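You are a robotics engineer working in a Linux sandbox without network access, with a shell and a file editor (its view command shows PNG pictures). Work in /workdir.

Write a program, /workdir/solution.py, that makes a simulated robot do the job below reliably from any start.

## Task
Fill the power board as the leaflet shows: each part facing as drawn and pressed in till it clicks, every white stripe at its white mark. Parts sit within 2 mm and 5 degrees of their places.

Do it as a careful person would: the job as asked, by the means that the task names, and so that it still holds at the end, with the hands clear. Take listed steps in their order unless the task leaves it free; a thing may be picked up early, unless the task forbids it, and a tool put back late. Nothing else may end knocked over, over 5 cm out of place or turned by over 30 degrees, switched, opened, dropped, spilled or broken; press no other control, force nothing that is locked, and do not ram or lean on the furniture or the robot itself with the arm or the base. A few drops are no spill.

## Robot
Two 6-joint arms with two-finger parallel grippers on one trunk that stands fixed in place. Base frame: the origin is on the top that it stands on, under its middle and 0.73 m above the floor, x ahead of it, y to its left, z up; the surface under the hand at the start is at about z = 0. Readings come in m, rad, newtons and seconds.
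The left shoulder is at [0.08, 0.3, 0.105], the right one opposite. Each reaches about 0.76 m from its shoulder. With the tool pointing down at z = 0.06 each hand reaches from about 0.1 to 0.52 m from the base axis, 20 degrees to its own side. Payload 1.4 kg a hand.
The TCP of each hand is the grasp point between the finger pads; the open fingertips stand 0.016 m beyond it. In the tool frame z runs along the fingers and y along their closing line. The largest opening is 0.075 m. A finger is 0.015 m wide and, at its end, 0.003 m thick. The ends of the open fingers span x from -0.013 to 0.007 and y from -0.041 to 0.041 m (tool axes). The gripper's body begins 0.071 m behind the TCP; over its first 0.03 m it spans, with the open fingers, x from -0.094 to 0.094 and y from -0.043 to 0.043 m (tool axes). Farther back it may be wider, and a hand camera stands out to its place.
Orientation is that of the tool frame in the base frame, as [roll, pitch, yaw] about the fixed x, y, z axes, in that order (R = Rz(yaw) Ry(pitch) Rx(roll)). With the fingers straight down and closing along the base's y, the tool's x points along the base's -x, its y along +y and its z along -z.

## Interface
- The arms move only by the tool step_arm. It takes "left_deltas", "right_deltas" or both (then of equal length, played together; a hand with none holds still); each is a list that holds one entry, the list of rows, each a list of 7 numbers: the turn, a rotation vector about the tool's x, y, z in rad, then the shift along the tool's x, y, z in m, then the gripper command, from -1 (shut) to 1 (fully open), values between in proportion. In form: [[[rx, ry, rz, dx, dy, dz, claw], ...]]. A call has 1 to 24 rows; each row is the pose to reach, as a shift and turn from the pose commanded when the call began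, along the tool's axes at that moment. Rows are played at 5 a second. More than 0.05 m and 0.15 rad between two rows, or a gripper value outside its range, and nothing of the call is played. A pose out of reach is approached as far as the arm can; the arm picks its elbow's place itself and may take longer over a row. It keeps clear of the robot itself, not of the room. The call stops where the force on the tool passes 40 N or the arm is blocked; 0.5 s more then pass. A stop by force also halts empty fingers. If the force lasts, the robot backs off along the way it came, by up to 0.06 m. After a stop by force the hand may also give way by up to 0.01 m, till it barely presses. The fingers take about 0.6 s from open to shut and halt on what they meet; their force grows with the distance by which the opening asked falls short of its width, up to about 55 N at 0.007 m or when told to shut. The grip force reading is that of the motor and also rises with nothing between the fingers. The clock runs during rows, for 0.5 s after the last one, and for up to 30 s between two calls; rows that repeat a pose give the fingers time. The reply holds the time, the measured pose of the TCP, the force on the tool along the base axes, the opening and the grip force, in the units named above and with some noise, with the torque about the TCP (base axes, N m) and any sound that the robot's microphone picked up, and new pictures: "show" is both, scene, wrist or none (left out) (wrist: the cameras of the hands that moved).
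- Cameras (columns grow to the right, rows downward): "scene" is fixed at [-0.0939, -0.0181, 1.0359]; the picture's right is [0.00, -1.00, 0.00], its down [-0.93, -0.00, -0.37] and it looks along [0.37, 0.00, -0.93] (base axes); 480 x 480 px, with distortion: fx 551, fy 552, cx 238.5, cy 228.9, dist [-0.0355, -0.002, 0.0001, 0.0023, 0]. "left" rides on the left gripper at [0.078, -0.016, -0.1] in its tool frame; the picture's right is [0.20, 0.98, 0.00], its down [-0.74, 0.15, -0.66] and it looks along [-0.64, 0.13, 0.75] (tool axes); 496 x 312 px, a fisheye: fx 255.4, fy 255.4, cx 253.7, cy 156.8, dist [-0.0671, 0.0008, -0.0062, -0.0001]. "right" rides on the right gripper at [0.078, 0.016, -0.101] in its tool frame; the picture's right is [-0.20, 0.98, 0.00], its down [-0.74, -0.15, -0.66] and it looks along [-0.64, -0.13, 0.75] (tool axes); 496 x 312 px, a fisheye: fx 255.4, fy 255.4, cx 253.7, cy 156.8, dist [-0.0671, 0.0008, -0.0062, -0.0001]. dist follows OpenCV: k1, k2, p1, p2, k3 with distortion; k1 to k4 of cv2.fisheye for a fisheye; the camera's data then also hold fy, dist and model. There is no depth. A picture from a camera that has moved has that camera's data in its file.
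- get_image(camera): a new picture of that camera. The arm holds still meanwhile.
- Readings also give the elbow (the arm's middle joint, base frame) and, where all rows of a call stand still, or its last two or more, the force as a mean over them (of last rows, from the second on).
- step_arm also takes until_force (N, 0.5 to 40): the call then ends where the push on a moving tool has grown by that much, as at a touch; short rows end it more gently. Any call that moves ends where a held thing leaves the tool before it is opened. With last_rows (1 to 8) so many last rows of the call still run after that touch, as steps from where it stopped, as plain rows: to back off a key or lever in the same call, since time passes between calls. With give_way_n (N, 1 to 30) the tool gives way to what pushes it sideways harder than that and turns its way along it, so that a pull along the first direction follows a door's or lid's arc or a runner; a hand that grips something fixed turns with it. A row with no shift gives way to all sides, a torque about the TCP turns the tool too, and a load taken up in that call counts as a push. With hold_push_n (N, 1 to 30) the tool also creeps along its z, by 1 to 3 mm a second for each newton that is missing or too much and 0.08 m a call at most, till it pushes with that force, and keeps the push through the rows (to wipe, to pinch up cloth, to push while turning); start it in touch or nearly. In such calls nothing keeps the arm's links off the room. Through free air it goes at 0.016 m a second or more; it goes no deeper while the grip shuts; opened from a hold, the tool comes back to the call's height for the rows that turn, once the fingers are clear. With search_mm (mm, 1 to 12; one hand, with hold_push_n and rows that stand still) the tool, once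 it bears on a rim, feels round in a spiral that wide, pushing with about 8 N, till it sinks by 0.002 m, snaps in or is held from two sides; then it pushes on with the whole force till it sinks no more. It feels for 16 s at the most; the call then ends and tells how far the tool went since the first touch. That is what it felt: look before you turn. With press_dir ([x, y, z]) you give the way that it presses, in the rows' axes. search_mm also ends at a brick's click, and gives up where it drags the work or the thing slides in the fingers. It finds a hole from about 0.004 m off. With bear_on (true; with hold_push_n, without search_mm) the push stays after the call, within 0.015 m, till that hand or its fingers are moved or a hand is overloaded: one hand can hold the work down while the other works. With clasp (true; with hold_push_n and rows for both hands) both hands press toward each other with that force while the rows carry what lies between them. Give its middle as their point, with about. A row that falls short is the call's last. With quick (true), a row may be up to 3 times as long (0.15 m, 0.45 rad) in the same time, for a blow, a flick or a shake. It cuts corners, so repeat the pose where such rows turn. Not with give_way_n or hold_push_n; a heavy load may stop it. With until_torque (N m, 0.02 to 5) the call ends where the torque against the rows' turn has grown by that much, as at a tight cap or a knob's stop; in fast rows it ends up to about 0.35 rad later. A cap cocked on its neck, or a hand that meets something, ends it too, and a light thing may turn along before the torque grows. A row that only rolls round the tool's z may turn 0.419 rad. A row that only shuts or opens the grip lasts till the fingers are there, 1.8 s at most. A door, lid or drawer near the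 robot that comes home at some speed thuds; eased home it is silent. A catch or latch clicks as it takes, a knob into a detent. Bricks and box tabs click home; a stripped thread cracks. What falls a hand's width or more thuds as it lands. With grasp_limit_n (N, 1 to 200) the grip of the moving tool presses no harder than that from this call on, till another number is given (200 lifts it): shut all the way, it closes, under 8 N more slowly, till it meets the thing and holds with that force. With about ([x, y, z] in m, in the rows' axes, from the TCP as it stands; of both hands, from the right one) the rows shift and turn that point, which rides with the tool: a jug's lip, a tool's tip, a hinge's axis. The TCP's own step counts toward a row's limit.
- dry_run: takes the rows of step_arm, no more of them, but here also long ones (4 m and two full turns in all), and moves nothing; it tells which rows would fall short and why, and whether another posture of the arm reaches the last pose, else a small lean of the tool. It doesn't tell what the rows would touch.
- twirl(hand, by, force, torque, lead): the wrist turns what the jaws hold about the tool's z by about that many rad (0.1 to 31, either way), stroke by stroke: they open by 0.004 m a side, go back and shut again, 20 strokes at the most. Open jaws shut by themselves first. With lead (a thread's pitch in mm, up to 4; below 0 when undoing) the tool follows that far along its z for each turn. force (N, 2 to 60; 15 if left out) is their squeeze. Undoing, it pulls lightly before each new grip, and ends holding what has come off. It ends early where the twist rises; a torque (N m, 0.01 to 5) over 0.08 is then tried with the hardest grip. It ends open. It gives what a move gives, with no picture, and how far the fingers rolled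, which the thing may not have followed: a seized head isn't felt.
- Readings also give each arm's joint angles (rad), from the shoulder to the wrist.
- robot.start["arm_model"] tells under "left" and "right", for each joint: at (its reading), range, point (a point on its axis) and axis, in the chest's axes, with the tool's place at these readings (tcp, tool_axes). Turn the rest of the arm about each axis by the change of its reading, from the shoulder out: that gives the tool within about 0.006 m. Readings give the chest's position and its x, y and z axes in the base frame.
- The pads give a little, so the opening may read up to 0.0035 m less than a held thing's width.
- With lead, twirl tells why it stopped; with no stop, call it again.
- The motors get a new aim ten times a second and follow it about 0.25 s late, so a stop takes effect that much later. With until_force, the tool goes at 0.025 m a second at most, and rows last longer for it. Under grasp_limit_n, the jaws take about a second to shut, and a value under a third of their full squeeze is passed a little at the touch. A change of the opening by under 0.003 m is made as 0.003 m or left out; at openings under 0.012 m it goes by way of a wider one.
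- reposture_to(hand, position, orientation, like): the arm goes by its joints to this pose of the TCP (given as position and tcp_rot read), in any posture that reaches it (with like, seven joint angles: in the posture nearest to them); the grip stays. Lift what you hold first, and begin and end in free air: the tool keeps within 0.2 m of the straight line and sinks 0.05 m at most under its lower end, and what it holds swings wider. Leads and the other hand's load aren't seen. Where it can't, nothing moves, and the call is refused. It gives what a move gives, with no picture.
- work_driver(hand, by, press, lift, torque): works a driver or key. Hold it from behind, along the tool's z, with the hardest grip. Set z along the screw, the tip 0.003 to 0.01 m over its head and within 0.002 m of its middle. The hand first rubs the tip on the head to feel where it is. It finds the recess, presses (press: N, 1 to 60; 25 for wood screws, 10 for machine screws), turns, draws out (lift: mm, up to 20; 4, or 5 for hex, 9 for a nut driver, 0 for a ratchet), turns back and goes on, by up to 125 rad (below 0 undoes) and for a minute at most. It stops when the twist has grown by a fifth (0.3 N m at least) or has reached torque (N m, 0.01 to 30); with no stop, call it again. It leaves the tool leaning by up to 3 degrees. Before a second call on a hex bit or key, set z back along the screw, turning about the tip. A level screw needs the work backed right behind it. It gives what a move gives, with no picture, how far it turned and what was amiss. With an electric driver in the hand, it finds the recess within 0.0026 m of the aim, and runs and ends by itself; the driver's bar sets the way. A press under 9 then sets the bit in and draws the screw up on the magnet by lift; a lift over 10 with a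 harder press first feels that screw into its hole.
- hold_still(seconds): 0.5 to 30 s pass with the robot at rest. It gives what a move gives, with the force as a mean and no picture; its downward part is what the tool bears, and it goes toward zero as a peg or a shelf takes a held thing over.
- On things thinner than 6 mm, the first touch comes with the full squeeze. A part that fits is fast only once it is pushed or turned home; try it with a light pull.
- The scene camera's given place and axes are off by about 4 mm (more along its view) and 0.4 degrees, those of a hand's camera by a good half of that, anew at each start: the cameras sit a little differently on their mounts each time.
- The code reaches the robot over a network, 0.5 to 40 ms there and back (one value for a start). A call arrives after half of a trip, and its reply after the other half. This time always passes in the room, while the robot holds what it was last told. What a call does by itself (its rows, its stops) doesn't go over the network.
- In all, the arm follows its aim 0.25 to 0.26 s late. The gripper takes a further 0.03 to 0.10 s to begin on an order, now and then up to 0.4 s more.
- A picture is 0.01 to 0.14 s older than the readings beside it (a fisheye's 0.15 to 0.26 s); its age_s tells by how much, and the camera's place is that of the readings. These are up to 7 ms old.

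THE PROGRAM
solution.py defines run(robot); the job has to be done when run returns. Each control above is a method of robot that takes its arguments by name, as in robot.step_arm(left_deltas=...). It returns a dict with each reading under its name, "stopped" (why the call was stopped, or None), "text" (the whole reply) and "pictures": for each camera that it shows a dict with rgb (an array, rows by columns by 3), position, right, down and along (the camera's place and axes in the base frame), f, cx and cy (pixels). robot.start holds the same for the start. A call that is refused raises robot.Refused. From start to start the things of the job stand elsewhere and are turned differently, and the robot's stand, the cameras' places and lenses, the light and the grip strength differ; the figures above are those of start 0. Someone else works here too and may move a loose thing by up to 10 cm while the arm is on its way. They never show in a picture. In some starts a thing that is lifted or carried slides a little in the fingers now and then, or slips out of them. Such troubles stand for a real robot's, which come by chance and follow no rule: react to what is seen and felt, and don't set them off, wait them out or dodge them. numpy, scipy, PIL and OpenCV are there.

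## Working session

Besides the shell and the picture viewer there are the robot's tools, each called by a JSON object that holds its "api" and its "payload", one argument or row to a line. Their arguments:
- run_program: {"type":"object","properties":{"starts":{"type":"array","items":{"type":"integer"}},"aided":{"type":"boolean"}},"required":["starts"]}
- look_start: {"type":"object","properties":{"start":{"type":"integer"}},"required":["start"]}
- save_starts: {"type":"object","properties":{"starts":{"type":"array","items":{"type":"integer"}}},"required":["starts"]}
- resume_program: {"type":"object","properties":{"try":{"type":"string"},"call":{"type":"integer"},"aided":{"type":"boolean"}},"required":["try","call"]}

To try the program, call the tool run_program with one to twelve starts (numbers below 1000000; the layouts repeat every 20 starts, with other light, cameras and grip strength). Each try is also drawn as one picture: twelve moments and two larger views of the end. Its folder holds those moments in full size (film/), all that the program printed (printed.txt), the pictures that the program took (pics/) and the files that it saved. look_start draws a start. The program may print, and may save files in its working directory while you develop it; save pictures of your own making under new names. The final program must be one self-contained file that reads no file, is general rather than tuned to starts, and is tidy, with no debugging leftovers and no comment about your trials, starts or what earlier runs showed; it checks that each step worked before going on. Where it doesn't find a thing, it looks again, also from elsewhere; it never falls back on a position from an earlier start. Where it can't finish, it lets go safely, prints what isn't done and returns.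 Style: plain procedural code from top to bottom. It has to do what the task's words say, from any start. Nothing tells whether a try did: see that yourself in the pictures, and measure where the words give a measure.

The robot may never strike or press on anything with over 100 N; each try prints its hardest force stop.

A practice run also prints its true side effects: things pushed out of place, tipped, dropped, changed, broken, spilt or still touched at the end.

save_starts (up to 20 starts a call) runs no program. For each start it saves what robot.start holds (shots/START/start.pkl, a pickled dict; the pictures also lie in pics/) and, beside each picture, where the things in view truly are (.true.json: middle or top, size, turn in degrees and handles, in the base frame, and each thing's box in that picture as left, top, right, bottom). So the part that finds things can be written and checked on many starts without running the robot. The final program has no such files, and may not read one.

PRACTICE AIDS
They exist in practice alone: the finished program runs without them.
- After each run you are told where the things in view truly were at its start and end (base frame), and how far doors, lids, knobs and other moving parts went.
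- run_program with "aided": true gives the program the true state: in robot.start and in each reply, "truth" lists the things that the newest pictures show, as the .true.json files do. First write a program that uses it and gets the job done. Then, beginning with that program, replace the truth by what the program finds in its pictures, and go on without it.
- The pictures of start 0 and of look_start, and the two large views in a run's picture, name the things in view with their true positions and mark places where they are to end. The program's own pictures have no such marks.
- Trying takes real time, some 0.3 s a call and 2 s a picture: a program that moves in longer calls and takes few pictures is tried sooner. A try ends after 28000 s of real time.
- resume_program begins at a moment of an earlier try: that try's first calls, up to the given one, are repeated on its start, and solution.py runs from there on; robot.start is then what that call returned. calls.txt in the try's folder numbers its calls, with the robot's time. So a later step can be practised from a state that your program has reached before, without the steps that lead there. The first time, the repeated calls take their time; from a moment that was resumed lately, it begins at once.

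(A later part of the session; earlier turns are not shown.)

```bash
cd /workdir && tail -n 22 src/05_shapes.py && sed -n 1,62p src/10_board.py && cat src/20_calib.py src/25_room.py
```

```text
        faces, triangles, normals, edges = solid(points * MM)
        planes.append(faces)
        areas = np.linalg.norm(np.cross(triangles[:, 1] - triangles[:, 0], triangles[:, 2] - triangles[:, 0]), axis=1) / 2
        count = int(np.clip(220 * areas.sum() / size ** 2, 12, 1500 / len(SHAPES[kind])))
        k = np.searchsorted(np.cumsum(areas), (np.arange(count) + 0.5) / count * areas.sum())
        spots = np.einsum("nk,nkd->nd", chance.dirichlet([1.5] * 3, count), triangles[k])
        skin += [[*spot, *normal, areas.sum() / count, list(PAINTS).index(paint)] for spot, normal in zip(spots, normals[k])]
        for a, b, one, other in edges:
            length = np.linalg.norm(b - a)
            count = int(length / size * 22 + 0.7)
            edge += [[*a + (b - a) * (i + 0.5) / count, *unit(b - a), *one, *other, length / count] for i in range(count)]
    skin, edge = np.array(skin), np.array(edge)
    model = Record(kind=kind, corners=corners, low=low, high=high, middle=(low + high) / 2, size=size, planes=np.concatenate(planes),
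                   starts=np.cumsum([0] + [len(p) for p in planes[:-1]]), skin=skin[:, :3], paint=skin[:, 7].astype(int), edge=edge[:, :3],
                   along=edge[:, 3:6], beside=edge[:, 6:12].reshape(-1, 2, 3), sharp=(edge[:, 6:9] * edge[:, 9:12]).sum(1) < 0.5)
    model.paints = np.array([list(PAINTS).index(paint) for paint, _ in SHAPES[kind]])
    model.pins = [points[:-2].mean(0) * MM + np.outer(np.linspace(-1.7, 1, 6) * MM, Z) for _, points in SHAPES[kind] if points[:, 2].min() == -5]
    eyes = model.middle + 0.2 * SIGHT_LINES
    model.skin_shown = np.array([skin[:, 6] * (skin[:, 3:6] @ line).clip(0) * ~hidden(model, model.skin, eye) for line, eye in zip(SIGHT_LINES, eyes)])
    model.edge_shown = np.array([edge[:, 12] * np.linalg.norm(np.cross(model.along, line), axis=1) * showing_edges(model, eye)
                                 for line, eye in zip(SIGHT_LINES, eyes)])
    return model


# ---------------------------------------------------------------- the board's print (mm; x away from the robot, y to the left)

BOARD_TOP = 0.021
HOLES = [(54, 83), (44, 83), (54, 38), (44, 38), (54, -7), (44, -7), (55, -54), (55, -90), (40, -72), (7, 82), (7, 68),
         (-15, 89), (-15, 61), (-2, 17), (-2, -1), (-49, 97), (-57, 97), (-53, 77), (-49, 54), (-57, 54), (-53, 34),
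         (-52, -67.8), (-52, -78), (-52, -88.1)]
OUTLINES = [(49, -72, 14.8, 25.8), (-4, 75, 16.8, 21.8), (-2, 8, 9.8, 16.8), (-53, 87, 8.8, 15.3), (-53, 44, 8.8, 15.3),
            (-55, -78, 8.8, 16.8)]
WHITE_BARS = [(-23.5, 75, 2.1, 5), (-53, 105, 9, 1.9), (-53, 62, 9, 1.9)]
CIRCLES = [(49, 83), (49, 38), (49, -7)]
TRACKS = [(7.6, [(55, 95), (55, -54)]), (7.6, [(43, 95), (43, -30), (36, -40), (36, -72)]), (4.6, [(43, 82), (7, 82)]),
          (4.6, [(7, 68), (7, 40), (-2, 30), (-2, 17)]), (4.6, [(-2, -1), (-2, -20), (6, -26), (43, -26)]),
          (3.8, [(-15, 89), (-26, 97), (-49, 97)]), (3.8, [(-15, 61), (-26, 54), (-49, 54)]),
          (4.6, [(-53, 77), (-34, 68), (-34, 8)]), (4.6, [(-53, 34), (-53, 22), (-61, 12), (-61, 8)]),
          (4.6, [(-34, -34), (-34, -70), (-42, -78), (-52, -78)]), (4.6, [(-61, -34), (-61, -50), (-52, -58), (-52, -68)])]
SMALL_CHIPS = [(16, -40 - 7 * i) for i in range(8)] + [(-2 - 5 * i, 36) for i in range(3)]
LETTERS = [(69, 103, 4), (69, 60, 4.3), (69, 15, 4.3), (67, -38, 6.8), (-16, 46, 4), (-17, 8, 4), (-20, -66, 9), (-28, -39, 4),
           (-68, -39, 4), (-67, 87, 4.5), (-67, 44, 4.5), (-69, -78, 9.5)]
PRINT_SPAN, PRINT_STEP = np.array([90, 130]), 0.5


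def draw_print():
    """The board from above, as a colour picture."""
    fine = 4
    scale = fine / PRINT_STEP
    image = np.full((int(2 * PRINT_SPAN[0] * scale), int(2 * PRINT_SPAN[1] * scale), 3), 95, np.uint8)

    def at(points):
        return np.round(((PRINT_SPAN - np.array(points, float))[:, ::-1] * scale + (fine - 1) / 2) * 16).astype(np.int32)

    def fill(points, colour):
        cv2.fillPoly(image, [at(points)], colour, shift=4)

    def rectangle(x, y, dx, dy):
        return [(x - dx, y - dy), (x - dx, y + dy), (x + dx, y + dy), (x + dx, y - dy)]

    def arc(x, y, r, half=np.pi):
        return [(x - r * np.cos(a), y + r * np.sin(a)) for a in np.linspace(-half, half, 60)]

    def stroke(points, closed, colour, width):
        cv2.polylines(image, [at(points)], closed, colour, int(width * scale), shift=4)

    white = (205, 210, 205)
    fill(rectangle(0, 0, 75, 110), (38, 88, 58))
    for width, points in TRACKS:
        stroke(points, False, (46, 114, 74), width)
    fill(rectangle(49, 97.2, 12, 2.2), (38, 88, 58))
    for x, y, dx, dy in OUTLINES:
        stroke(rectangle(x, y, dx, dy), True, white, 0.6)
    for bar in WHITE_BARS:
        fill(rectangle(*bar), white)
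    for x, y in CIRCLES:
        stroke(arc(x, y, 18.3), True, white, 0.5)
        fill(arc(x, y, 23.5, 0.42) + arc(x, y, 11, 0.42)[::-1], white)
    for x, y in SMALL_CHIPS:
        fill(rectangle(x, y, 0.9, 1.7), (30, 36, 32))
    for x, y, dy in LETTERS:
        fill(rectangle(x, y, 2.4, dy), (120, 150, 130))
    for x, y in HOLES:
        fill(arc(x, y, 2.9), (175, 178, 175))


# ---------------------------------------------------------------- self-calibration on the board's print
# now.errors: the board's x, y, z and heading; then for each arm six joint offsets, six errors of the camera's mount,
# four of sag and six of the arm's foot.

ARM_ERRORS = {"left": slice(4, 26), "right": slice(26, 48)}
BACKLASH = np.array([0.003, 0.0013, 0.0005, 0.0005, 0.0014, 0.001])
READING_NOISE = np.diag([0.0018] * 3 + [0.0005] * 3) ** 2
USUAL_TORQUES = np.array([7.5, 5.3, 0.4, 0])
MASSES = [(1, 1.3, (0, 0, 0.13)), (2, 0.9, (0.12, 0, 0.05)), (3, 0.45, (0.06, 0, 0.03)), (4, 0.4, (0.03, 0, 0)), (5, 0.7, (0.015, 0, 0.08))]


def usual_errors():
    """The mean and the covariance of now.errors before anything is seen."""
    mean = [[0, 0.007, 0.005, 0, 0, 0] + [0] * 6 + [0.0005, 0, 0.006, 0.006] + [0.0045 * SIDE[hand], -0.015, 0, 0, 0, -0.001] for hand in HANDS]
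    arm = np.diag([0.008, 0.009, 0.009, 0.04, 0.035, 0.045] + [0.004] * 3 + [0.002] * 3 + [0.001, 0.0015, 0.003, 0.004]
                  + [0.003, 0.005, 0.002, 0.003, 0.003, 0.002])
    arm[19, 3] = 0.009
    root = block_diag(np.diag([0.012, 0.012, 0.0003, 0.03]), arm, arm)
    return np.r_[0.34, 0, BOARD_TOP, 0, np.ravel(mean)], root @ root.T


def set_errors(errors):
    now.errors = errors
    now.base = {hand: shift(shoulder(hand)) @ nudge(errors[ARM_ERRORS[hand]][16:]) @ shift(-shoulder(hand)) for hand in HANDS}


def board_pose():
    return pose(turn(now.errors[3] * Z), now.errors[:3])


def weight_torques(hand, q):
    """The torques that the arm's weight puts on its second to fifth joint."""
    frames = links(hand, q)
    axes = [frames[1][:3, 1], frames[2][:3, 1], frames[3][:3, 1], SIDE[hand] * frames[4][:3, 2]]
    moments = np.cumsum([9.81 * mass * carry(frames[k], middle) for k, mass, middle in MASSES[::-1]], 0)[::-1]
    weights = np.cumsum([9.81 * mass for _, mass, _ in MASSES[::-1]])[::-1]
    arms = [moments[j] - weights[j] * frames[j + 1][:3, 3] for j in range(4)]
    return np.array([a[1] * r[0] - a[0] * r[1] for a, r in zip(axes, arms)])


def joint_errors(hand, q):
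    """True less read joint angles."""
    errors = now.errors[ARM_ERRORS[hand]]
    return errors[:6] + np.r_[0, errors[12:16] * (weight_torques(hand, q) - USUAL_TORQUES), 0]


def camera_mount(hand):
    return now.mount[hand] @ nudge(now.errors[ARM_ERRORS[hand]][6:12])


def read_tool(hand):
    return pose(Rotation.from_euler("xyz", now.reading[hand + "_tcp_rot"]).as_matrix(), now.reading[hand + "_position"])


def read_joints(hand):
    """The joint angles, refined by the tool's pose, which is read more finely."""
    q = np.array(now.reading[hand + "_joint angles"])[[0, 1, 3, 4, 5, 6]]
    G, sharpness = tool_pose(hand, q), np.array([1, 1, 1, 6, 6, 6])
    J = jacobian(hand, q, G) * sharpness[:, None]
    return q + np.linalg.solve(J.T @ J + np.eye(6), J.T @ (sharpness * gap(G, now.base[hand] @ read_tool(hand))))


def taut_joints(hand):
    """The read joint angles less the play that the motors have taken up."""
    q = read_joints(hand)
    return q - BACKLASH * np.clip((now.aim[hand] - q) / 0.004, -1, 1)


def true_joints(hand):
    q = taut_joints(hand)
    return q + joint_errors(hand, q)


def true_tool(hand):
    return tool_pose(hand, true_joints(hand))


def expected_camera(hand, q):
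    """The camera's pose over the board at these read joint angles, and how it depends on now.errors."""
    angles = q + joint_errors(hand, q)
    camera = tool_pose(hand, angles) @ camera_mount(hand)
    by_joints, J = jacobian(hand, angles, camera), np.zeros((6, len(now.errors)))
    J[:, ARM_ERRORS[hand]] = np.c_[by_joints, np.eye(6), by_joints[:, 1:5] * (weight_torques(hand, q) - USUAL_TORQUES),
                                   carry_nudge(shift(-shoulder(hand)) @ camera)]
    J[:, :4] = -carry_nudge(shift(-now.errors[:3]) @ camera)[:, [3, 4, 5, 2]]
    return inverse(board_pose()) @ camera, J


def calibrate():
    """Fits now.errors to all the sights of the board."""
    for _ in range(2 if len(now.sights) < 12 else 1):
        trust = np.linalg.inv(now.first_spread)
        pull = trust @ (now.first_errors - now.errors)
        for sight in now.sights:
            camera, J = expected_camera(sight.hand, sight.q)
            blend = np.linalg.inv(np.eye(6) + sight.told @ READING_NOISE)
            miss = sight.told @ gap(camera, sight.camera) + sight.pull
            trust += J.T @ blend @ sight.told @ J
            pull += J.T @ blend @ miss
        now.spread = np.linalg.inv(trust)
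        set_errors(now.errors + now.spread @ pull)


def tip_pixel(lens, grey, into, tip):
    """Where the outline of a finger ends, near the pixel at which its tip is expected."""
    start, inner = project(lens, carry(into, np.array([tip, tip - [0.008, 0, 0.012]])))
    steps = np.arange(-9, 9.1, 0.25)
    pixels = start + 0.2 * (start - inner) + np.stack(np.meshgrid(steps, steps), -1)
    patch = sample(grey, pixels)
    labels = ndimage.label(patch < np.mean(np.percentile(patch, (2, 70))))[0]
    spots = pixels[labels == np.bincount(labels[labels > 0], minlength=1).argmax()]
    along = spots @ unit(start - inner)
    return spots[along > along.max() - 1.5].mean(0)


def find_fingertips(hand, views):
    """Sharpens the camera's mount by where the open fingertips show against the changing ground behind them."""
    lens, into = views[0].lens, inverse(camera_mount(hand))
    tips = np.array([[4.6, side * 39.5 - 0.5 * SIDE[hand], 16.1] for side in (1, -1)]) * MM
    grey = np.percentile([view.grey for view in views], 85, axis=0).astype(np.float32)
    seen, J = carry(into, tips), np.zeros((4, len(now.errors)))
    J[:, ARM_ERRORS[hand]][:, 6:12] = -(pixel_jacobian(lens, seen) @ motion_jacobian(seen)).reshape(4, 6)
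    miss = np.ravel([tip_pixel(lens, grey, into, tip) for tip in tips] - project(lens, seen))
    if miss @ np.linalg.solve(J @ now.spread @ J.T + 0.5 ** 2 * np.eye(4), miss) < 25:
        gain = now.first_spread @ J.T @ np.linalg.inv(J @ now.first_spread @ J.T + 0.5 ** 2 * np.eye(4))
        now.first_errors = now.first_errors + gain @ (miss + J @ (now.errors - now.first_errors))
        now.first_spread = now.first_spread - gain @ J @ now.first_spread
        calibrate()


def place_view(view):
    """Sets the camera's pose of a hand's picture from the joint angles and, where it shows, from the board."""
    camera, J = expected_camera(view.hand, view.q)
    fitted, told, pull, view.marks = register(view, camera, J @ now.spread @ J.T + READING_NOISE)
    if view.marks >= 10:
        now.sights = [s for s in now.sights if s.hand != view.hand or s.marks > view.marks + 5 or abs(s.q - view.q).max() > 0.15]
        now.sights.append(Record(hand=view.hand, q=view.q, camera=fitted, told=told, pull=pull, marks=view.marks))
        calibrate()
    view.camera = board_pose() @ (fitted if view.marks >= 4 else camera)


# ---------------------------------------------------------------- the robot's shape and what it must keep clear of (mm)

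FINGER = [(16, -11, 5, 3), (-10, -26, 8, 10), (-35, -56, 8, 19), (-50, -88, 8, 24)]
ARM_BALLS = [(1, 0, 0, 70, 40), (1, 0, 0, 135, 40), (1, 0, 0, 200, 40), (1, 0, 0, 264, 50), (2, 35, 0, 50, 42), (2, 95, 0, 60, 35),
             (2, 145, 0, 60, 33), (2, 195, 0, 60, 33), (2, 245, 0, 60, 43), (3, 35, 0, 35, 38), (3, 74, 0, 55, 38), (4, -5, 0, 0, 38)]
BENCH = [(-79, 79, -121, 121, 14), (-75.5, 75.5, -111, 111, 21.5), (-61, 61, 106, 121, 25), (-61, 61, -121, -106, 25),
         (-6, 26, 384, 416, 80), (-118, -62, 432, 478, 39), (-55, 75, -470, -340, 44), (-131, -89, -533, -347, 27), (-140, 105, -780, -505, 28),
         (-25, 55, 478, 590, 112), (-140, 60, 480, 700, 25)]


def finger_balls():
    """Balls (x, y, z, radius) that fill a finger; y runs outward from its pad."""
    table, balls = np.array(FINGER[::-1], float), []
    for z in (14.5, 11, 7, 2, -4, -11, -19, -28, -38, -49):
        low, high, thick = (np.interp(z, table[:, 0], table[:, k]) for k in (1, 2, 3))
        count = int((high - low) / max(0.8 * thick, 5)) + 1
        balls += [(x, thick / 2, z, thick / 2) for x in np.linspace(low + thick / 2, high - thick / 2, count)]
    return np.array(balls) * MM


FINGER_BALLS = finger_balls()


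def hand_balls(hand, opening):
    """Balls that fill the gripper, in the tool's frame."""
    body = [(x, y, -73, 18) for x in (-76, -55, -34, -13) for y in (-25, 0, 25)] + [(-44, 0, -103, 32), (-44, 0, -133, 32), (-74, 0, -95, 20)]
    camera = [(x, -SIDE[hand] * x / 5, -116, 9) for x in (-5, 10, 25, 40, 55)] + [(81, -16 * SIDE[hand], -108, 19)]
    finger = FINGER_BALLS + [0, opening / 2, 0, 0]
    return np.concatenate([finger, finger * [1, -1, 1, 1], np.array(body + camera) * MM])


def move_balls(M, balls):
    middles = carry(M, balls[:, :3])
    return np.concatenate([middles, np.broadcast_to(balls[:, 3:], middles.shape[:-1] + (1,))], -1)


def arm_balls(hand, q):
    frames, balls = links(hand, q), np.array(ARM_BALLS)
    return np.concatenate([move_balls(frames[k], balls[balls[:, 0] == k, 1:] * MM) for k in (1, 2, 3, 4)], -2)


def block(M, low, high):
    """A box between two corners in the frame M: the pose that leads into its own frame, and its half size."""
    low, high = np.array(low) * MM, np.array(high) * MM
    return inverse(M @ shift((low + high) / 2)), (high - low) / 2


def foot_blocks():
    return [block(shift([0.06, y, 0]), *box) for y in (-0.3, 0.3) for box in (((-40, -100, 0), (40, 100, 22)), ((-45, -45, 0), (55, 45, 140)))]


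def fixed_blocks():
    """The table, the robot's feet and mast, and the fittings round the board."""
    level, base = board_pose() @ shift(-now.errors[2] * Z), np.eye(4)
    blocks = [block(base, (-2000, -2000, -500), (2000, 2000, 0)), block(base, (-45, -45, 0), (45, 45, 25)),
              block(base, (-25, -25, 0), (25, 25, 900)), *foot_blocks()]
    blocks += [block(level, (x0, y0, 0), (x1, y1, top)) for x0, x1, y0, y1, top in BENCH]
    return blocks + [block(level @ pose(turn(0.55 * Y), [0.176, y, 0]), (0, -213, 0), (200, 213, 320)) for y in (-0.57, 0, 0.57)]


def block_distances(balls, blocks):
    """How far each ball (last axis but one) is from the nearest block."""
    flat = np.nan_to_num(balls.reshape(-1, 4).astype(np.float32))
    low, high = flat[:, :3].min(0), flat[:, :3].max(0)
    nearest = np.full(len(flat), 0.1, np.float32)
    for into, half in blocks:
        if (abs(carry(into, (low + high) / 2)) - half - abs(into[:3, :3]) @ (high - low) / 2).max() < 0.1:
            out = abs(np.float32(into[:3, :3]) @ flat[:, :3].T + np.float32(into[:3, 3:])) - np.float32(half[:, None])
            nearest = np.minimum(nearest, np.sqrt((np.maximum(out, 0) ** 2).sum(0)) + np.minimum(out.max(0), 0))
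    return (nearest - flat[:, 3]).reshape(balls.shape[:-1])


def ball_distance(a, b):
    """The least distance between two sets of balls, or between those of two stacks."""
    a, b = a.astype(np.float32), b.astype(np.float32)
    squares = (a[..., :3] ** 2).sum(-1)[..., None] + (b[..., :3] ** 2).sum(-1)[..., None, :] - 2 * a[..., :3] @ np.swapaxes(b[..., :3], -1, -2)
    return (np.sqrt(np.maximum(squares, 0)) - a[..., 3:] - b[..., None, :, 3]).min((-1, -2))


def rough_balls(hand, opening, load=()):
    """Fewer and larger balls round the gripper and its load."""
    finger = np.array([(-3, 2, 9, 9), (-7, 4, -6, 16), (-8, 8, -28, 18), (-35, 8, -30, 18), (-10, 12, -48, 18), (-42, 12, -50, 18),
                       (-72, 12, -52, 18)]) * MM + [0, opening / 2, 0, 0]
    return np.concatenate([finger, finger * [1, -1, 1, 1], hand_balls(hand, opening)[2 * len(FINGER_BALLS):], np.reshape(load, (-1, 4))])


def width_of(hand):
    return now.reading[hand + "_width"]


def body_balls(hand, q, opening=None):
    tool = rough_balls(hand, width_of(hand) if opening is None else opening, load_balls(hand))
    return np.concatenate([arm_balls(hand, q), move_balls(tool_pose(hand, q), tool)], -2)


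def self_room(hand, arm, tool):
    """The room between the hand and its own upper arm."""
    return ball_distance(arm[..., :4, :], np.concatenate([arm[..., 10:, :], tool], -2)) - 0.01


def clearance(hand, q, blocks, other=None, opening=None):
    """The room round the arm at each set of joint angles. The robot's own parts count as 1 cm larger."""
    balls = body_balls(hand, q, opening)
    room = np.minimum(block_distances(balls[..., 2:, :], blocks).min(-1), self_room(hand, balls[..., :12, :], balls[..., 12:, :]))
    return room if other is None else np.minimum(room, ball_distance(balls, other) - 0.01)


def within_limits(q, margin=0.05):
    return ((q > LIMITS[:, 0] + margin) & (q < LIMITS[:, 1] - margin)).all(-1)


def way_is_free(hand, path, blocks, other, ends):
    """Whether the arm keeps 2 cm clear along the path, or nearly as much as its ends have, near them."""
    fine = np.concatenate([np.linspace(a, b, int(abs(b - a).max() / 0.07) + 2) for a, b in zip(path, path[1:])])
    needed = np.minimum.reduce([np.minimum(room - 0.003 + 0.05 * abs(fine - q).max(1), 0.02) for q, room in ends])
    return all((clearance(hand, fine[k::4], blocks, other) > needed[k::4]).all() for k in (2, 0, 1, 3) if len(fine) > k)


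def find_way(hand, goal, blocks):
    """A path of joint angles to the goal, straight or by way of one or two other postures; None where there is none."""
    start, other = true_joints(hand), body_balls(OTHER[hand], true_joints(OTHER[hand]))
    ends = [(q, clearance(hand, q, blocks, other)) for q in (start, goal)]
    if way_is_free(hand, [start, goal], blocks, other, ends):
        return [goal]
    count = 500
    scatter = now.chance.normal(size=(count, 1, 6)) * now.chance.uniform(0.05, 0.6, (count, 1, 1)) * [0.7, 1, 1, 1, 0.7, 0.7]
    shares = np.sort(now.chance.uniform(-0.3, 1.3, (count, 2, 1)).clip(0, 1), 1)
    vias = start + shares * (goal - start) + scatter
    vias = vias[within_limits(vias).all(1)]
    vias = vias[(clearance(hand, vias, blocks, other) > 0.02).all(1)]
    lengths = [sum(np.linalg.norm(b - a) for a, b in zip([start, *via], [*via, goal])) for via in vias]
    return next(([*via, goal] for via in vias[np.argsort(lengths)] if way_is_free(hand, [start, *via, goal], blocks, other, ends)), None)


def depth_image(view, balls, blocks):
    """For each pixel, how far away the nearest of the balls and blocks is; zero outside the lens's circle."""
    height, width = view.rgb.shape[:2]
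    lines = rays(view.lens, np.stack(np.meshgrid(np.arange(0.5, width, 2), np.arange(0.5, height, 2)), -1)).reshape(-1, 3)
    depth = np.where(lines[:, 2] > 0.5, 9, 0).astype(np.float32)
    for into, half in blocks:
        M = into @ view.camera
        pace = np.float32(M[:3, :3] @ lines.T + 1e-9)
        a, b = np.float32(-half - M[:3, 3])[:, None] / pace, np.float32(half - M[:3, 3])[:, None] / pace
        enter, leave = np.minimum(a, b).max(0), np.maximum(a, b).min(0)
        depth = np.where((enter < leave) & (enter > 0), np.minimum(depth, enter), depth)
    depth = cv2.resize(depth.reshape(height // 2, width // 2), (width, height), interpolation=cv2.INTER_NEAREST)
    nearest, middles = np.full_like(depth, 9), carry(inverse(view.camera), balls[:, :3])
    ranges = np.linalg.norm(middles, axis=1)
    for k in np.argsort(-ranges):
        if ranges[k] > 2 * balls[k, 3] + 0.02 and middles[k, 2] > 0.35 * ranges[k]:
            radius = view.lens["f"] * np.arcsin(balls[k, 3] / ranges[k]) * (1.1 + 0.15 * (1 - middles[k, 2] / ranges[k])) + 2.5
            cv2.circle(nearest, np.round(project(view.lens, middles[k])).astype(int), int(radius), float(ranges[k]), -1)
    return np.minimum(depth, nearest)
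```

```bash
cd /workdir && cat src/30_motion.py src/40_things.py
```

```text
# ---------------------------------------------------------------- motion

# How far an aim must lead a moving joint (mrad): friction, friction per N m of load, offset, offset per N m; and the doubt of each.
LEADS = np.array([[5, 0, 0, 0], [5.5, 2.2, 0, 0], [5, 2.1, 0, -0.8], [11, 4, 0, 0], [12, 8, 0, 0], [12, 0, 0, 0]]) * MM
LEAD_DOUBTS = np.array([[2, 0, 1, 0], [3, 0.6, 2, 0.6], [3, 0.6, 2, 0.8], [3, 6, 2, 6], [4, 8, 2, 8], [4, 0, 2, 0]]) * MM
STIFFNESS = np.array([80, 80, 80, 10, 10, 10])
WIDEST = 0.075


def note(reply):
    now.reading, now.clicks = reply, now.clicks + ("snap" in reply["text"])
    return reply


def check_loads():
    """Raises InterruptedError where a held thing has left the fingers."""
    for hand, thing in now.held.items():
        if thing and width_of(hand) < 0.5 * now.gripped[hand]:
            now.held[hand] = None
            lose(thing)
            raise InterruptedError(f"the {thing.kind} has slipped out of the fingers")


def play(aims, opening=None, **options):
    """Commands the hands through rows of joint angles; aims and opening are keyed by hand. Returns why it stopped."""
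    now.opening.update(opening or {})
    count, first = max(len(rows) for rows in aims.values()), 0
    aims = {hand: np.array([rows[min(i, len(rows) - 1)] for i in range(count)]) for hand, rows in aims.items()}
    while first < count:
        deltas, last = {}, min(first + 24, count)
        for hand, rows in aims.items():
            origin, claw = tool_pose(hand, now.aim[hand]), float(np.clip(2 * now.opening[hand] / WIDEST - 1, -1, 1))
            deltas[hand] = [gap(origin, G).tolist() + [claw] for G in tool_pose(hand, rows[first:last])]
            last = min([last] + [first + i for i, row in enumerate(deltas[hand]) if np.linalg.norm(row[:3]) > 2.5])
        try:
            reply = note(now.robot.step_arm(**{hand + "_deltas": [rows[:last - first]] for hand, rows in deltas.items()}, **options))
        except now.robot.Refused as refusal:
            return str(refusal)
        trouble = reply["stopped"] or ("out of reach" if "out of reach" in reply["text"] else None)
        for hand in HANDS:
            if reply["stopped"] or (trouble and hand in aims):
                now.aim[hand], now.sure[hand] = read_joints(hand), False
            elif hand in aims:
                now.aim[hand] = aims[hand][last - 1]
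        check_loads()
        if trouble:
            return trouble
        first = last
    return None


def spaced(hand, path, shift_step, turn_step):
    """Rows along a path of joint angles, no farther apart than the steps."""
    fine = np.concatenate([np.linspace(a, b, 12, endpoint=False) for a, b in zip(path, path[1:])] + [path[-1:]])
    G = tool_pose(hand, fine)
    D = inverse(G[:-1]) @ G[1:]
    turned = np.arccos(np.clip((np.trace(D[:, :3, :3], axis1=1, axis2=2) - 1) / 2, -1, 1))
    steps = np.maximum.reduce([np.linalg.norm(D[:, :3, 3], axis=1) / shift_step, turned / turn_step,
                               abs(np.diff(fine, axis=0)).max(1) / (1.2 * turn_step)])
    along = np.r_[0, np.cumsum(steps + 1e-9)]
    pace = np.r_[0.5, np.ones(max(int(along[-1] - 0.3), 0)), 0.6, 0.2]
    wanted = np.cumsum(pace) / pace.sum() * along[-1]
    return np.stack([np.interp(wanted, along, fine[:, j]) for j in range(6)], -1)


def lead_terms(hand, q, way):
    torques = np.r_[0, weight_torques(hand, q), 0]
    return np.stack([way, way * abs(torques), np.ones(6), torques], -1)


def leads(hand, q, way):
    """How far the aims must lie beyond the joints to move them this way, as learnt from the latest moves."""
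    terms = lead_terms(hand, q, way)
    expected = (terms * LEADS).sum(1)
    for j in range(6):
        moves = [move for move in now.moves[hand][-80:] if move.telling[j]]
        if moves:
            F, places = np.array([terms[j]] + [move.terms[j] for move in moves]), np.array([q] + [move.q for move in moves])
            near = np.exp(-((places[:, None] - places) ** 2).sum(-1) / 0.4 ** 2)
            K = F * LEAD_DOUBTS[j] ** 2 @ F.T + 0.0025 ** 2 * (near * (1 + np.outer(F[:, 0], F[:, 0])) + 1.5 * np.eye(len(F)))
            expected[j] += K[0, 1:] @ np.linalg.solve(K[1:, 1:], [move.strain[j] for move in moves] - F[1:] @ LEADS[j])
    return expected


def follow(hand, path, shift_step, turn_step, rest, free=True, **options):
    """Makes the true joint angles follow the path, leading each joint by its friction. Returns why it stopped."""
    start, read = true_joints(hand), read_joints(hand)
    rows = spaced(hand, np.array([start, *path]), shift_step, turn_step)
    steps = np.diff(np.r_[[start], rows], axis=0)
    errors = np.linspace(joint_errors(hand, read), joint_errors(hand, rows[-1]), len(rows) + 1)[1:]
    lead = np.where(steps > 0, *[leads(hand, rows[-1], way * np.ones(6)) + way * BACKLASH for way in (1, -1)])
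    aims = np.where(abs(rows - start).max(0) > 0.001, rows - errors + lead, now.aim[hand])
    aims = list(np.clip(aims, LIMITS[:, 0] + 0.003, LIMITS[:, 1] - 0.003))
    trouble = play({hand: aims + aims[-1:] * rest}, **options)
    if free and now.sure[hand] and not trouble:
        q, way = read_joints(hand), np.sign(steps[-1])
        telling = ((q - read) * way > 0.006) & (steps[-3:].sum(0) * way > 0.006)
        now.moves[hand].append(Record(q=q, terms=lead_terms(hand, q, way), strain=now.aim[hand] - q, telling=telling))
    return trouble


def travel(hand, goal, rest=3):
    """Moves the arm briskly through free air to these true joint angles. Tells whether it got there."""
    for attempt in range(3):
        if not now.sure[hand]:
            set_aim(hand)
        path = find_way(hand, goal, all_blocks())
        if path is not None and not follow(hand, path, 0.07 / (1 + attempt), 0.28 / (1 + attempt), rest, quick=True):
            return True
    return False


def line(A, B, count=5):
    """Poses along the straight way from A to B."""
    v = gap(A, B)
    return np.array([A @ nudge(v * k / count) for k in range(1, count + 1)])


def glide(hand, G, step=0.012, rest=3, **options):
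    """Moves the tool straight to the true pose G."""
    path = joints_for(hand, line(true_tool(hand), G))
    path = path[np.isfinite(path).all(1)]
    return follow(hand, path, step, 0.07, rest, **options) if len(path) else "out of reach"


def miss_of(hand, G, weights=(0.02, 0.02, 0.03, 1, 1, 1)):
    """How far the tool is from the pose G; a turn counts by what it does a little way off."""
    return np.linalg.norm(gap(true_tool(hand), G) * weights)


def settle(hand, G, tolerance=0.001, weights=(0.02, 0.02, 0.03, 1, 1, 1), tries=5):
    """Works off what friction has left between the tool and the pose G. Joints move in small jerks, so it stirs as few as will do."""
    for _ in range(tries):
        q, here = true_joints(hand), true_tool(hand)
        miss, J = gap(here, G) * weights, jacobian(hand, q, here) * np.array(weights)[:, None]
        choices = []
        for moving in np.stack(grid(*[(0, 1)] * 6), -1):
            step = np.linalg.solve((J * moving).T @ (J * moving) + 0.02 ** 2 * np.eye(6), (J * moving).T @ miss)
            if (abs(step) >= 0.003 * moving).all() and within_limits(q + step, 0.015):
                choices.append((((miss - J @ step) ** 2).sum() + ((J * moving * 0.0025) ** 2).sum() + ((0.03 * step) ** 2).sum(), step))
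        step = min(choices, key=lambda choice: choice[0])[1] if choices else np.zeros(6)
        if np.linalg.norm(miss) < tolerance or not step.any() or follow(hand, [q + step], 0.02, 0.1, 0):
            break
    return miss_of(hand, G, weights) < 2 * tolerance


def push(hand, point, force, rows=5):
    """Bears on what the tool touches at the point with this force, by straining each joint as much as that takes."""
    q = read_joints(hand)
    strain = jacobian(hand, true_joints(hand), shift(point))[3:].T @ force / STIFFNESS
    way = np.clip(strain / 0.01, -1, 1) * [1, 1, 1, 0, 0, 0]
    aim = np.clip(q + strain + leads(hand, q, way), LIMITS[:, 0] + 0.003, LIMITS[:, 1] - 0.003)
    count = max(rows, int(abs(aim - now.aim[hand]).sum() / 0.1) + 1)
    return play({hand: [*np.linspace(now.aim[hand], aim, count + 1)[1:], aim]})


def grip(hand, opening):
    """Opens or shuts the fingers and gives the width that they come to."""
    play({hand: [now.aim[hand]] * 3}, {hand: opening})
    return width_of(hand)


def set_aim(hand):
    """Gives the arm an absolute aim where it stands, so that what it is commanded is known again."""
    q = np.clip(read_joints(hand), LIMITS[:, 0] + 0.02, LIMITS[:, 1] - 0.02)
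    G = inverse(now.base[hand]) @ tool_pose(hand, q)
    try:
        note(now.robot.reposture_to(hand=hand, position=G[:3, 3].tolist(), orientation=Rotation.from_matrix(G[:3, :3]).as_euler("xyz").tolist()))
        now.aim[hand], now.sure[hand] = q, True
    except now.robot.Refused:
        pass


def robot_balls(view):
    """The balls of both arms, those of the picture's own hand placed by its camera."""
    sets = [arm_balls(hand, true_joints(hand)) for hand in HANDS if hand != view.hand]
    return np.concatenate(sets + [move_balls(tool_in(view, hand), hand_balls(hand, width_of(hand))) for hand in HANDS])


def tool_in(view, hand):
    return view.camera @ inverse(camera_mount(hand)) if hand == view.hand else true_tool(hand)


def pose_in(view, thing):
    return tool_in(view, thing.hand) @ thing.pose if thing.hand else pose_of(thing)


def blocks_in(view, but=None):
    return [b for thing in now.things if thing is not but for b in thing_blocks(thing, pose_in(view, thing))]


def make_view(name, picture):
    view = Record(hand=name, lens=now.lens[name], marks=0, rgb=picture["rgb"].astype(np.float32))
    view.grey = view.rgb[..., :2].mean(-1)
    if name == "scene":
        view.camera = given_place(picture) if now.scene is None else board_pose() @ now.scene
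    else:
        view.q, view.camera = taut_joints(name), true_tool(name) @ camera_mount(name)
    view.free = np.float32(depth_image(view, robot_balls(view), blocks_in(view)) > 5)
    if name != "scene":
        place_view(view)
    view.balls = robot_balls(view)
    prepare(view)
    return view


def look(name):
    return make_view(name, now.robot.get_image(camera=name)["pictures"][name])


def begin(robot):
    now.robot, now.reading, now.sights, now.scene, now.clicks = robot, robot.start, [], None, 0
    now.opening, now.sure, now.held = dict.fromkeys(HANDS, WIDEST), dict.fromkeys(HANDS, False), dict.fromkeys(HANDS)
    now.moves, now.gripped, now.clear = {hand: [] for hand in HANDS}, {}, {}
    now.chance, now.things, now.lost, now.phantoms, now.unseen = np.random.default_rng(0), [], [], [], []
    now.first_errors, now.first_spread = usual_errors()
    now.spread = now.first_spread
    set_errors(now.first_errors)
    pictures = robot.start["pictures"]
    now.lens = {name: {key: picture[key] for key in ("f", "fy", "cx", "cy", "dist", "model")} for name, picture in pictures.items()}
    now.aim = {hand: read_joints(hand) for hand in HANDS}
    now.mount = {hand: inverse(read_tool(hand)) @ given_place(pictures[hand]) for hand in HANDS}
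    for hand in HANDS:
        own = Record(lens=now.lens[hand], rgb=pictures[hand]["rgb"], camera=now.mount[hand])
        now.clear[hand] = cv2.erode(np.float32(depth_image(own, hand_balls(hand, WIDEST), []) > 5), np.ones((25, 25)), borderValue=0)


# ---------------------------------------------------------------- what is known of the things on the bench

# The parts in the leaflet's order, with the place (mm, board frame) of the middle of each one's underside.
PLACES = [("fuse", (-34, -12, 3.5)), ("fuse", (-61, -12, 3.5)), ("relay", (-53, 87, 0)), ("relay", (-53, 44, 0)),
          ("terminal block", (-55, -78, 0)), ("choke", (-2, 8, 0)), ("transformer", (-4, 75, 0)), ("control card", (-8, -66, 3.5)),
          ("rectifier", (49, -72, 0)), ("capacitor", (49, 83, 0)), ("capacitor", (49, 38, 0)), ("capacitor", (49, -7, 0))]
SOCKETS = [((x - dx, -12 - dy, 0), (x + dx, -12 + dy, top)) for x in (-34, -61) for dx, dy, top in ((7, 18, 13), (3, 22, 10.5))] \
    + [((-13, -97.5, 0), (-3, -34.5, 11))]


def place_pose(place):
    return board_pose() @ shift(np.array(PLACES[place][1]) * MM)


def new_thing(kind, P):
    return Record(kind=kind, model=model_of(kind), pose=inverse(board_pose()) @ P, hand=None, place=None, failures=[], setbacks=0,
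                  clearness=None, odds=np.zeros(len(flips_of(kind))))


def pose_of(thing):
    """A thing's pose in the base frame. thing.pose is given in the frame of the hand that holds it, else of the board."""
    return (true_tool(thing.hand) if thing.hand else board_pose()) @ thing.pose


def middle_of(thing):
    return carry(pose_of(thing), thing.model.middle)


def load_balls(hand):
    thing = now.held[hand]
    if thing is None:
        return []
    half = (thing.model.high - thing.model.low) / 2
    radius = min(half.min() + 0.002, 0.012)
    spots = np.stack(grid(*[np.linspace(-1, 1, int(h / radius + 0.8)) * max(h - 0.7 * radius, 0) for h in half]), -1)
    return move_balls(thing.pose, np.c_[thing.model.middle + spots, np.full(len(spots), radius)])


def thing_blocks(thing, P):
    """Boxes round a thing at the pose P."""
    main = [points for _, points in SHAPES[thing.kind] if np.ptp(points, axis=0).min() > 1.5 or np.ptp(points, axis=0).max() > 30]
    return [block(P, points.min(0), points.max(0)) for points in (main if len(main) <= 3 else [np.concatenate(main)])]


def all_blocks(but=None):
    blocks = fixed_blocks() + [block(board_pose(), *corners) for corners in SOCKETS] + now.unseen
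    return blocks + [b for thing in now.things if thing is not but and not thing.hand for b in thing_blocks(thing, pose_of(thing))]


def spread_about(model, P, angles, shifts):
    """The covariance along a part's axes of doubts that are given along the base's axes, about the part's middle."""
    A = carry_nudge(shift(-carry(P, model.middle)) @ P)
    return A @ np.diag(np.r_[np.broadcast_to(angles, 3), np.broadcast_to(shifts, 3)] ** 2) @ A.T


def joint_likeness(views, model, poses, stride=1):
    """The mean likeness over the pictures that have the part in sight."""
    scores, shares = np.array([likeness(view, model, poses, stride) for view in views]).swapaxes(0, 1)
    return scores.sum(0) / np.maximum(shares.mean(1).sum(), 0.8)
```

```bash
cd /workdir && cat src/45_looking.py src/47_finding.py
```

```text
# ---------------------------------------------------------------- keeping track of things by sight

@cache
def flips_of(kind):
    """The turns, end for end and about the upright axis, that leave a part's outline much as it is."""
    if kind == "fuse" or kind not in GRIPS:
        return np.eye(4)[None]
    count, middle = {"capacitor": 36, "choke": 1}.get(kind, 2), np.array(GRIPS[kind][-1][2]) * MM
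    over, spin = grid((0, np.pi), np.arange(count) * 2 * np.pi / count)
    return shift(middle) @ pose(turns(0, over) @ turns(2, spin)) @ shift(-middle)


def best_flip(views, thing, P):
    """Adds what the pictures tell to the odds of each flip of the thing. Gives the likeliest flip, and the pose that goes with it."""
    flips, model = flips_of(thing.kind), thing.model
    poses = P @ flips
    if 1 < len(flips) <= 4:
        poses = [best_near(views, model, M, spread_about(model, M, 0.03, 0.0015), 3, 60) for M in poses]
    odds = 0.7 * thing.odds + [sum(marking_score(view, model, M) + pin_score(view, model, M) for view in views) for M in poses]
    k = (odds + 0.5 * (np.arange(len(odds)) == 0) * (len(odds) <= 4)).argmax()
    order = np.einsum("aij,bij->ab", (flips[k] @ flips)[:, :3, :3], flips[:, :3, :3]).argmax(1)
    thing.odds = np.maximum(odds[order] - odds[k], -7)
    return flips[k], poses[k]


def refit(view, thing, spread, flip=False):
    """The likeness and the pose of a thing in a picture, near where it is expected. With flip, it may prove to lie the other way round."""
    view.depth = depth_image(view, view.balls, blocks_in(view, thing))
    P = best_near([view], thing.model, pose_in(view, thing), 1.5 * spread)
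    if flip and len(thing.odds) > 1:
        F, P = best_flip([view], thing, P)
        thing.pose, spread = thing.pose @ F, carry_nudge(F) @ spread @ carry_nudge(F).T
    P = fit_edges(view, thing.model, pose_in(view, thing), spread, P)[0]
    return joint_likeness([view], thing.model, P[None])[0], P


def between_pads(thing):
    """The pose of a held thing, set square and central between the pads."""
    across = thing.pose[1, :3]
    axis = abs(across).argmax()
    round_about = {"capacitor": 2, "fuse": 1}.get(thing.kind, axis)
    closing = np.eye(3)[axis] * np.sign(across[axis]) if axis == round_about else unit(across * (np.arange(3) != round_about))
    middle = np.array(next((grip for grip in GRIPS[thing.kind] if grip[0] == axis), GRIPS[thing.kind][0])[2]) * MM
    P = shift(PAD) @ pose(turn(np.cross(thing.pose[:3, :3] @ closing, Y))) @ shift(-PAD) @ thing.pose
    return shift(-carry(P, middle)[1] * Y) @ P


def hold_look(hand, doubt=1):
    """Looks how the held thing sits in the fingers, and gives the picture. With little doubt, a small change counts as noise."""
    thing, view = now.held[hand], look(hand)
    if doubt >= 1:
        thing.pose = between_pads(thing)
    spread = spread_about(thing.model, thing.pose, (0.02, 0.07 * doubt, 0.02), (0.0025 * doubt, 0.0007, 0.0025 * doubt))
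    spread[2, 2] += 0.08 ** 2 * (thing.kind == "capacitor")
    score, P = refit(view, thing, spread, doubt >= 1)
    steady = doubt < 1 and not differs(thing, pose_in(view, thing), P, 0.0015, 0.06)
    thing.pose = thing.pose @ nudge(gap(pose_in(view, thing), P) * (0.25 if steady else 1))
    return view


def lose(thing):
    """Notes that a thing is no longer where it was thought to be."""
    now.lost.append(middle_of(thing))
    now.things = [other for other in now.things if other is not thing]


def check_things(view, wanted):
    """Fits the wanted thing and its loose neighbours anew. One that shows badly or has moved much has to be examined again."""
    for thing in [t for t in now.things if t.place is None and t.kind in GRIPS and np.linalg.norm(middle_of(t) - middle_of(wanted)) < 0.09]:
        view.depth = depth_image(view, view.balls, blocks_in(view, thing))
        before = pose_of(thing)
        if likeness(view, thing.model, before[None])[1][0] > (0.15 if thing is wanted else 0.6):
            score, P = refit(view, thing, spread_about(thing.model, before, (0.03, 0.03, 0.08), (0.004, 0.004, 0.001)), thing is wanted)
            if score < 0.45 * (thing.clearness or 0.6) or differs(thing, before, P, 0.009, 4):
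                thing.clearness = None
            else:
                thing.pose = inverse(board_pose()) @ P


# ---------------------------------------------------------------- surveying the bench

def bench_spots(wide, step=0.025):
    """Points all over the part of the bench on which things can lie."""
    spots = np.stack(grid(np.arange(0.07, 0.58, step), now.errors[1] + np.arange(-wide, wide + 0.01, step), [0.015]), -1)
    return spots[block_distances(np.c_[spots + 0.03 * Z, np.zeros(len(spots))], fixed_blocks()) > 0]


def view_quality(hand, cameras, spots):
    """How well the hand's camera would show each spot from each pose, were nothing but its own gripper in the way."""
    seen = carry(inverse(cameras), spots)
    ranges = np.linalg.norm(seen, axis=-1)
    clear = sample(now.clear[hand], project(now.lens[hand], seen), cv2.INTER_NEAREST)
    return clear * np.minimum(0.24 / ranges, 1) ** 2 * np.clip((cameras[:, 2:3, 3] - spots[:, 2]) / ranges * 1.5 - 0.3, 0, 1)


def vantage(hand, spots, needs, earlier=(), near=0.2):
    """A tool pose from which the camera sees most of what is needed, unlike the earlier postures, and how much that is."""
    count, chance, mount = 4000, now.chance, camera_mount(hand)
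    targets = spots[chance.choice(len(spots), count, p=needs / needs.sum())]
    R = turns(2, np.arctan2(targets[:, 1] - shoulder(hand)[1], targets[:, 0] - shoulder(hand)[0]) + chance.uniform(-0.5, 0.5, count)) \
        @ turns(0, chance.uniform(-0.7, 0.7, count)) @ turns(1, chance.uniform(-0.9, 0.8, count)) @ np.diag([-1, 1, -1]) @ turns(2, chance.uniform(-1.9, 1.9, count))
    G = pose(R, targets - R @ mount[:3, :3] @ unit([0, -0.3, 1]) * chance.uniform(near, 1.6 * near, (count, 1)) - R @ mount[:3, 3])
    G = G[within_limits(joints_for(hand, G), 0.1)][:350]
    if len(G) == 0:
        return None, 0
    q, other = joints_for(hand, G), body_balls(OTHER[hand], parked(OTHER[hand]))
    worth = view_quality(hand, G @ mount, spots) @ needs * (clearance(hand, q, all_blocks(), other) > 0.025)
    for before in earlier:
        worth *= 1 - 0.8 * np.exp(-((q - before) ** 2).sum(1) / 1.2 ** 2)
    return G[worth.argmax()], worth.max()


def find_board():
    """Finds the board roughly in the fixed camera's picture. Tells whether it is there."""
    view = look("scene")
    match, camera = print_search(view, inverse(board_pose()) @ view.camera, 300, np.arange(-3, 4) * 0.04, [0])
    board = view.camera @ inverse(camera)
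    now.first_errors[:4] = *board[:2, 3], BOARD_TOP, np.arctan2(board[1, 0], board[0, 0])
    set_errors(now.first_errors)
    now.scene = register(view, camera, np.diag([0.008] * 3 + [0.008] * 3) ** 2)[0] if match > 0.5 else None
    return match > 0.5


def learn_arm(hand):
    """Looks at the board from several sides to learn how the arm and its camera err. Tells whether it has seen the board."""
    marks, earlier, views = carry(board_pose(), np.array(MARKS) * [MM, MM, 0]), [], []
    for _ in range(9):
        G = vantage(hand, marks, np.ones(len(marks)), earlier)[0]
        if G is not None and reach(hand, G):
            earlier.append(true_joints(hand))
            view = look(hand)
            views += [Record(lens=view.lens, grey=view.grey)] * (view.marks >= 18)
        if len(views) == 5:
            find_fingertips(hand, views)
            break
    return len(views) > 1


def sweep(spots, needs, most):
    """Looks at the spots from one place after another, and gives the pictures one by one."""
    for _ in range(most):
        choices = [(*vantage(hand, spots, needs + 1e-6), hand) for hand in HANDS]
        G, worth, hand = max(choices, key=lambda choice: choice[1])
        if G is None:
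            continue
        quality = view_quality(hand, (G @ camera_mount(hand))[None], spots)[0]
        needs *= 1 - 0.4 * quality
        park(OTHER[hand])
        if reach(hand, G):
            view = look(hand)
            view.depth = depth_image(view, view.balls, foot_blocks())
            needs *= 1 - 0.9 * quality * in_sight(view, carry(inverse(view.camera), spots))[1]
            yield view


# ---------------------------------------------------------------- finding the things

# What gives each thing away: its paints, their height over the ground (mm), and how much fine pattern counts. The most striking come first.
CUES = {"pink pad": (["pink"], 12, 0), "grey pad": (["slate"], 12, 0), "relay": (["blue"], 11, 0), "terminal block": (["orange"], 11, 0),
        "control card": (["red"], 10, 0), "choke": (["winding"], 11, 0.5), "capacitor": (["navy"], 22, 0),
        "transformer": (["yellow", "black"], 22, 0), "rectifier": (["metal"], 18, 1), "fuse": (["cream"], 7, 1)}

# While things are missing, the arms keep this high over the whole bench.
UNSEEN = block(np.eye(4), (50, -700, 0), (600, 700, 55))


def on_ground(spots):
    """The spots, set on the bench or on the pad or board that is there."""
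    tops = [(board_pose(), (0.079, 0.121), BOARD_TOP)] + [(pose_of(t), t.model.high[:2], 0.012) for t in now.things if t.kind not in GRIPS]
    return np.c_[spots[:, :2], np.max([top * (abs(carry(inverse(P), spots)[:, :2]) < half).all(1) for P, half, top in tops], 0)]


def sharpness(view, spots):
    """The pixels of the spots, and how well the picture shows each."""
    points = carry(inverse(view.camera), spots)
    pixels, seen = in_sight(view, points)
    return pixels, seen * np.minimum(0.25 / np.linalg.norm(points, axis=1), 1.3) ** 2


def hints(views, kind):
    """The spots at which the pictures agree most on a patch of this thing's paints, the likeliest first."""
    step, (paints, height, pattern), size = 0.004, CUES[kind], model_of(kind).size
    xs, ys = np.arange(0.02, 0.66, step), now.errors[1] + np.arange(-0.46, 0.46, step)
    spots = on_ground(np.stack(grid(xs, ys, [0]), -1)) * [1, 1, kind in GRIPS]
    sums = np.zeros((2, len(spots)))
    for view in views:
        pixels, weight = sharpness(view, spots + height * MM * Z)
        sums += [weight * sample(np.max([paint_fit(view, paint) for paint in paints], 0) + pattern * view.busy, pixels), weight]
    radii = np.array([0.17, 0.45] if kind in GRIPS else [0.25, 0.9]) * size / step
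    near, far = ((total - 0.1) / (weight + 0.1) for total, weight in (ndimage.gaussian_filter(sums.reshape(2, len(xs), -1), (0, r, r)) for r in radii))
    worth = (near - 0.5 * far).ravel() - 9 * (block_distances(np.c_[spots + height * MM * Z, np.zeros(len(spots))], all_blocks()) < -0.001)
    tops = np.flatnonzero((worth == ndimage.maximum_filter(worth.reshape(len(xs), -1), int(0.5 * size / step) + 1).ravel()) & (worth > 0))
    return spots[tops[np.argsort(-worth[tops])]]


def resting_turns(kind):
    """The ways in which a thing can lie."""
    if kind == "fuse" or kind not in GRIPS:
        return np.eye(3)[None]
    if kind == "capacitor":
        return np.concatenate([turns(0, np.pi / 2) @ turns(2, np.arange(8) * np.pi / 4), turns(0, np.array([0, np.pi]))])
    tips = {"transformer": (-139, 139, -92, 92), "choke": (-95, 95)}.get(kind, (-90, 90))
    return np.concatenate([turns(1, np.radians([*tips, 0, 180])), turns(0, np.radians([90, -90]))])


def resting_poses(kind, spots):
    """A thing's poses for every rest and heading, with its middle over each of the spots."""
    model, rests = model_of(kind), resting_turns(kind)
    r, heading, s = grid(np.arange(len(rests)), np.arange(12 if len(rests) == 1 else 24) * np.pi / 12, np.arange(len(spots)))
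    body = model.corners[model.corners[:, 2] >= 0] - model.middle
    R = turns(2, heading) @ rests[r]
    return pose(R, spots[s] - R @ model.middle - (rests[:, 2] @ body.T).min(1)[r, None] * Z)


def usual_rest(kind, P):
    """A little more likeness for poses in which a thing lies on its broad side."""
    return 0.07 * (abs(P[..., 2, 2]) < 0.5 if kind == "capacitor" else abs(P[..., 2, 0]) > 0.55)


def locate(views, kind, spot, earlier=()):
    """The likeness and the pose of a thing that lies near the spot, flat or leaning on something."""
    model, found = model_of(kind), []
    step = max(0.12 * model.size, 0.005) if kind in GRIPS else 0.015
    steps = np.arange(-2, 3) * step if kind not in GRIPS or kind == "control card" else np.arange(-1, 2) * step
    poses = resting_poses(kind, spot + np.stack(grid(steps, steps, [0]), -1))
    scores = np.concatenate([joint_likeness(views, model, some, 4) for some in np.array_split(poses, len(poses) // 1000 + 1)]) + usual_rest(kind, poses)
    starts = list(earlier)
    for _ in range(5):
        starts.append(poses[scores.argmax()])
        scores[np.einsum("nij,ij->n", poses[:, :3, :3], starts[-1][:3, :3]) > 2.7] -= 0.3
    for P in starts:
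        P = best_near(views, model, P, spread_about(model, P, (0.003, 0.003, 0.12), (0.6 * step, 0.6 * step, 0.001)), 4, 80)
        found.append((joint_likeness(views, model, P[None])[0] + usual_rest(kind, P), P))
    for _, P in sorted(found, key=lambda pair: -pair[0])[:3 * (kind in GRIPS)]:
        P = best_near(views, model, P, spread_about(model, P, (0.15, 0.15, 0.08), 0.003), 5, 100)
        found.append((joint_likeness(views, model, P[None])[0] + usual_rest(kind, P) - 0.05, P))
    return max(found, key=lambda pair: pair[0])


def best_views(views, kind, spot):
    """The few pictures that show the most of a thing at the spot."""
    around = spot + CUES[kind][1] * MM * Z + np.stack(grid((-1, 0, 1), (-1, 0, 1), [0]), -1) * 0.25 * model_of(kind).size
    worth = np.array([sharpness(view, around)[1].mean() for view in views])
    return [views[k] for k in np.argsort(-worth)[:4] if worth[k] >= 0.25 * worth.max()]



def missing(kind):
    return max(sum(name == kind for name, _ in PLACES), 1) - sum(thing.kind == kind for thing in now.things)


def settle_on(thing, views, P):
    """Gives a loose thing the pose P, or that flip of it which its markings speak for. Parts mostly lie front down."""
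    thing.odds = 2.0 * ((P @ flips_of(thing.kind))[:, 2, 0] > 0.3) * (thing.kind != "capacitor")
    thing.pose = inverse(board_pose()) @ best_flip(views, thing, P)[1]


def find_things(views):
    """Adds to the known things those that are missing and show in the pictures."""
    for view in views:
        view.depth = depth_image(view, view.balls, fixed_blocks()[1:] + blocks_in(view))
    for kind in filter(missing, CUES):
        found = []
        for rank, spot in enumerate(hints(views, kind)[:missing(kind) + (4 if kind == "fuse" else 1)]):
            seen = best_views(views, kind, spot)
            score, P = locate(seen, kind, spot)
            refuted = sum(name == kind and np.linalg.norm((where - spot)[:2]) < 0.025 for name, where in now.phantoms)
            found.append((score - 0.06 * max(rank + 1 - missing(kind), 0) - 0.2 * refuted, P, seen))
        for score, P, seen in sorted(found, key=lambda candidate: -candidate[0]):
            thing, taken = new_thing(kind, P), [b for other in now.things if other.kind in GRIPS for b in thing_blocks(other, pose_of(other))]
            if missing(kind) and score > 0.35 and block_distances(np.r_[middle_of(thing), 0.003][None], taken)[0] > 0:
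                settle_on(thing, seen, P)
                now.things.append(thing)
                for view in views:
                    view.depth = np.minimum(view.depth, depth_image(view, view.balls[:0], thing_blocks(thing, pose_of(thing))))
        for view in views:
            view.fits.clear()


def search(most, around=(), wide=0.37):
    """Takes that many pictures of the bench, chiefly round the given points, and finds the missing things in them."""
    now.unseen, spots = [UNSEEN], bench_spots(wide)
    needs = sum(np.exp(-((spots - point) ** 2).sum(1) / 0.1 ** 2) for point in around) if len(around) else np.ones(len(spots))
    for hand in HANDS:
        park(hand)
    views = [look("scene"), *sweep(spots, needs, most)]
    now.unseen = []
    find_things(views)


def examine(thing):
    """Looks at a loose thing from two sides and fits it anew, or notes that it is not there."""
    spot, earlier, views, score = middle_of(thing), [], [], 0
    for hand in [HANDS[int(spot[1] < 0)]] * 4 + [HANDS[int(spot[1] >= 0)]] * 2:
        G = vantage(hand, spot[None], np.ones(1), earlier, 0.14)[0] if len(views) < 2 else None
        if G is not None and reach(hand, G):
            earlier.append(true_joints(hand))
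            view = look(hand)
            view.depth = depth_image(view, view.balls, fixed_blocks()[1:] + blocks_in(view, thing))
            views += [view] * int(likeness(view, thing.model, pose_of(thing)[None])[1][0] > 0.6)
    if views:
        score, P = locate(views, thing.kind, on_ground(spot[None])[0], [pose_of(thing)])
    if score > 0.45:
        thing.clearness = score
        settle_on(thing, views, P)
    else:
        now.phantoms.append((thing.kind, spot))
        lose(thing)
```

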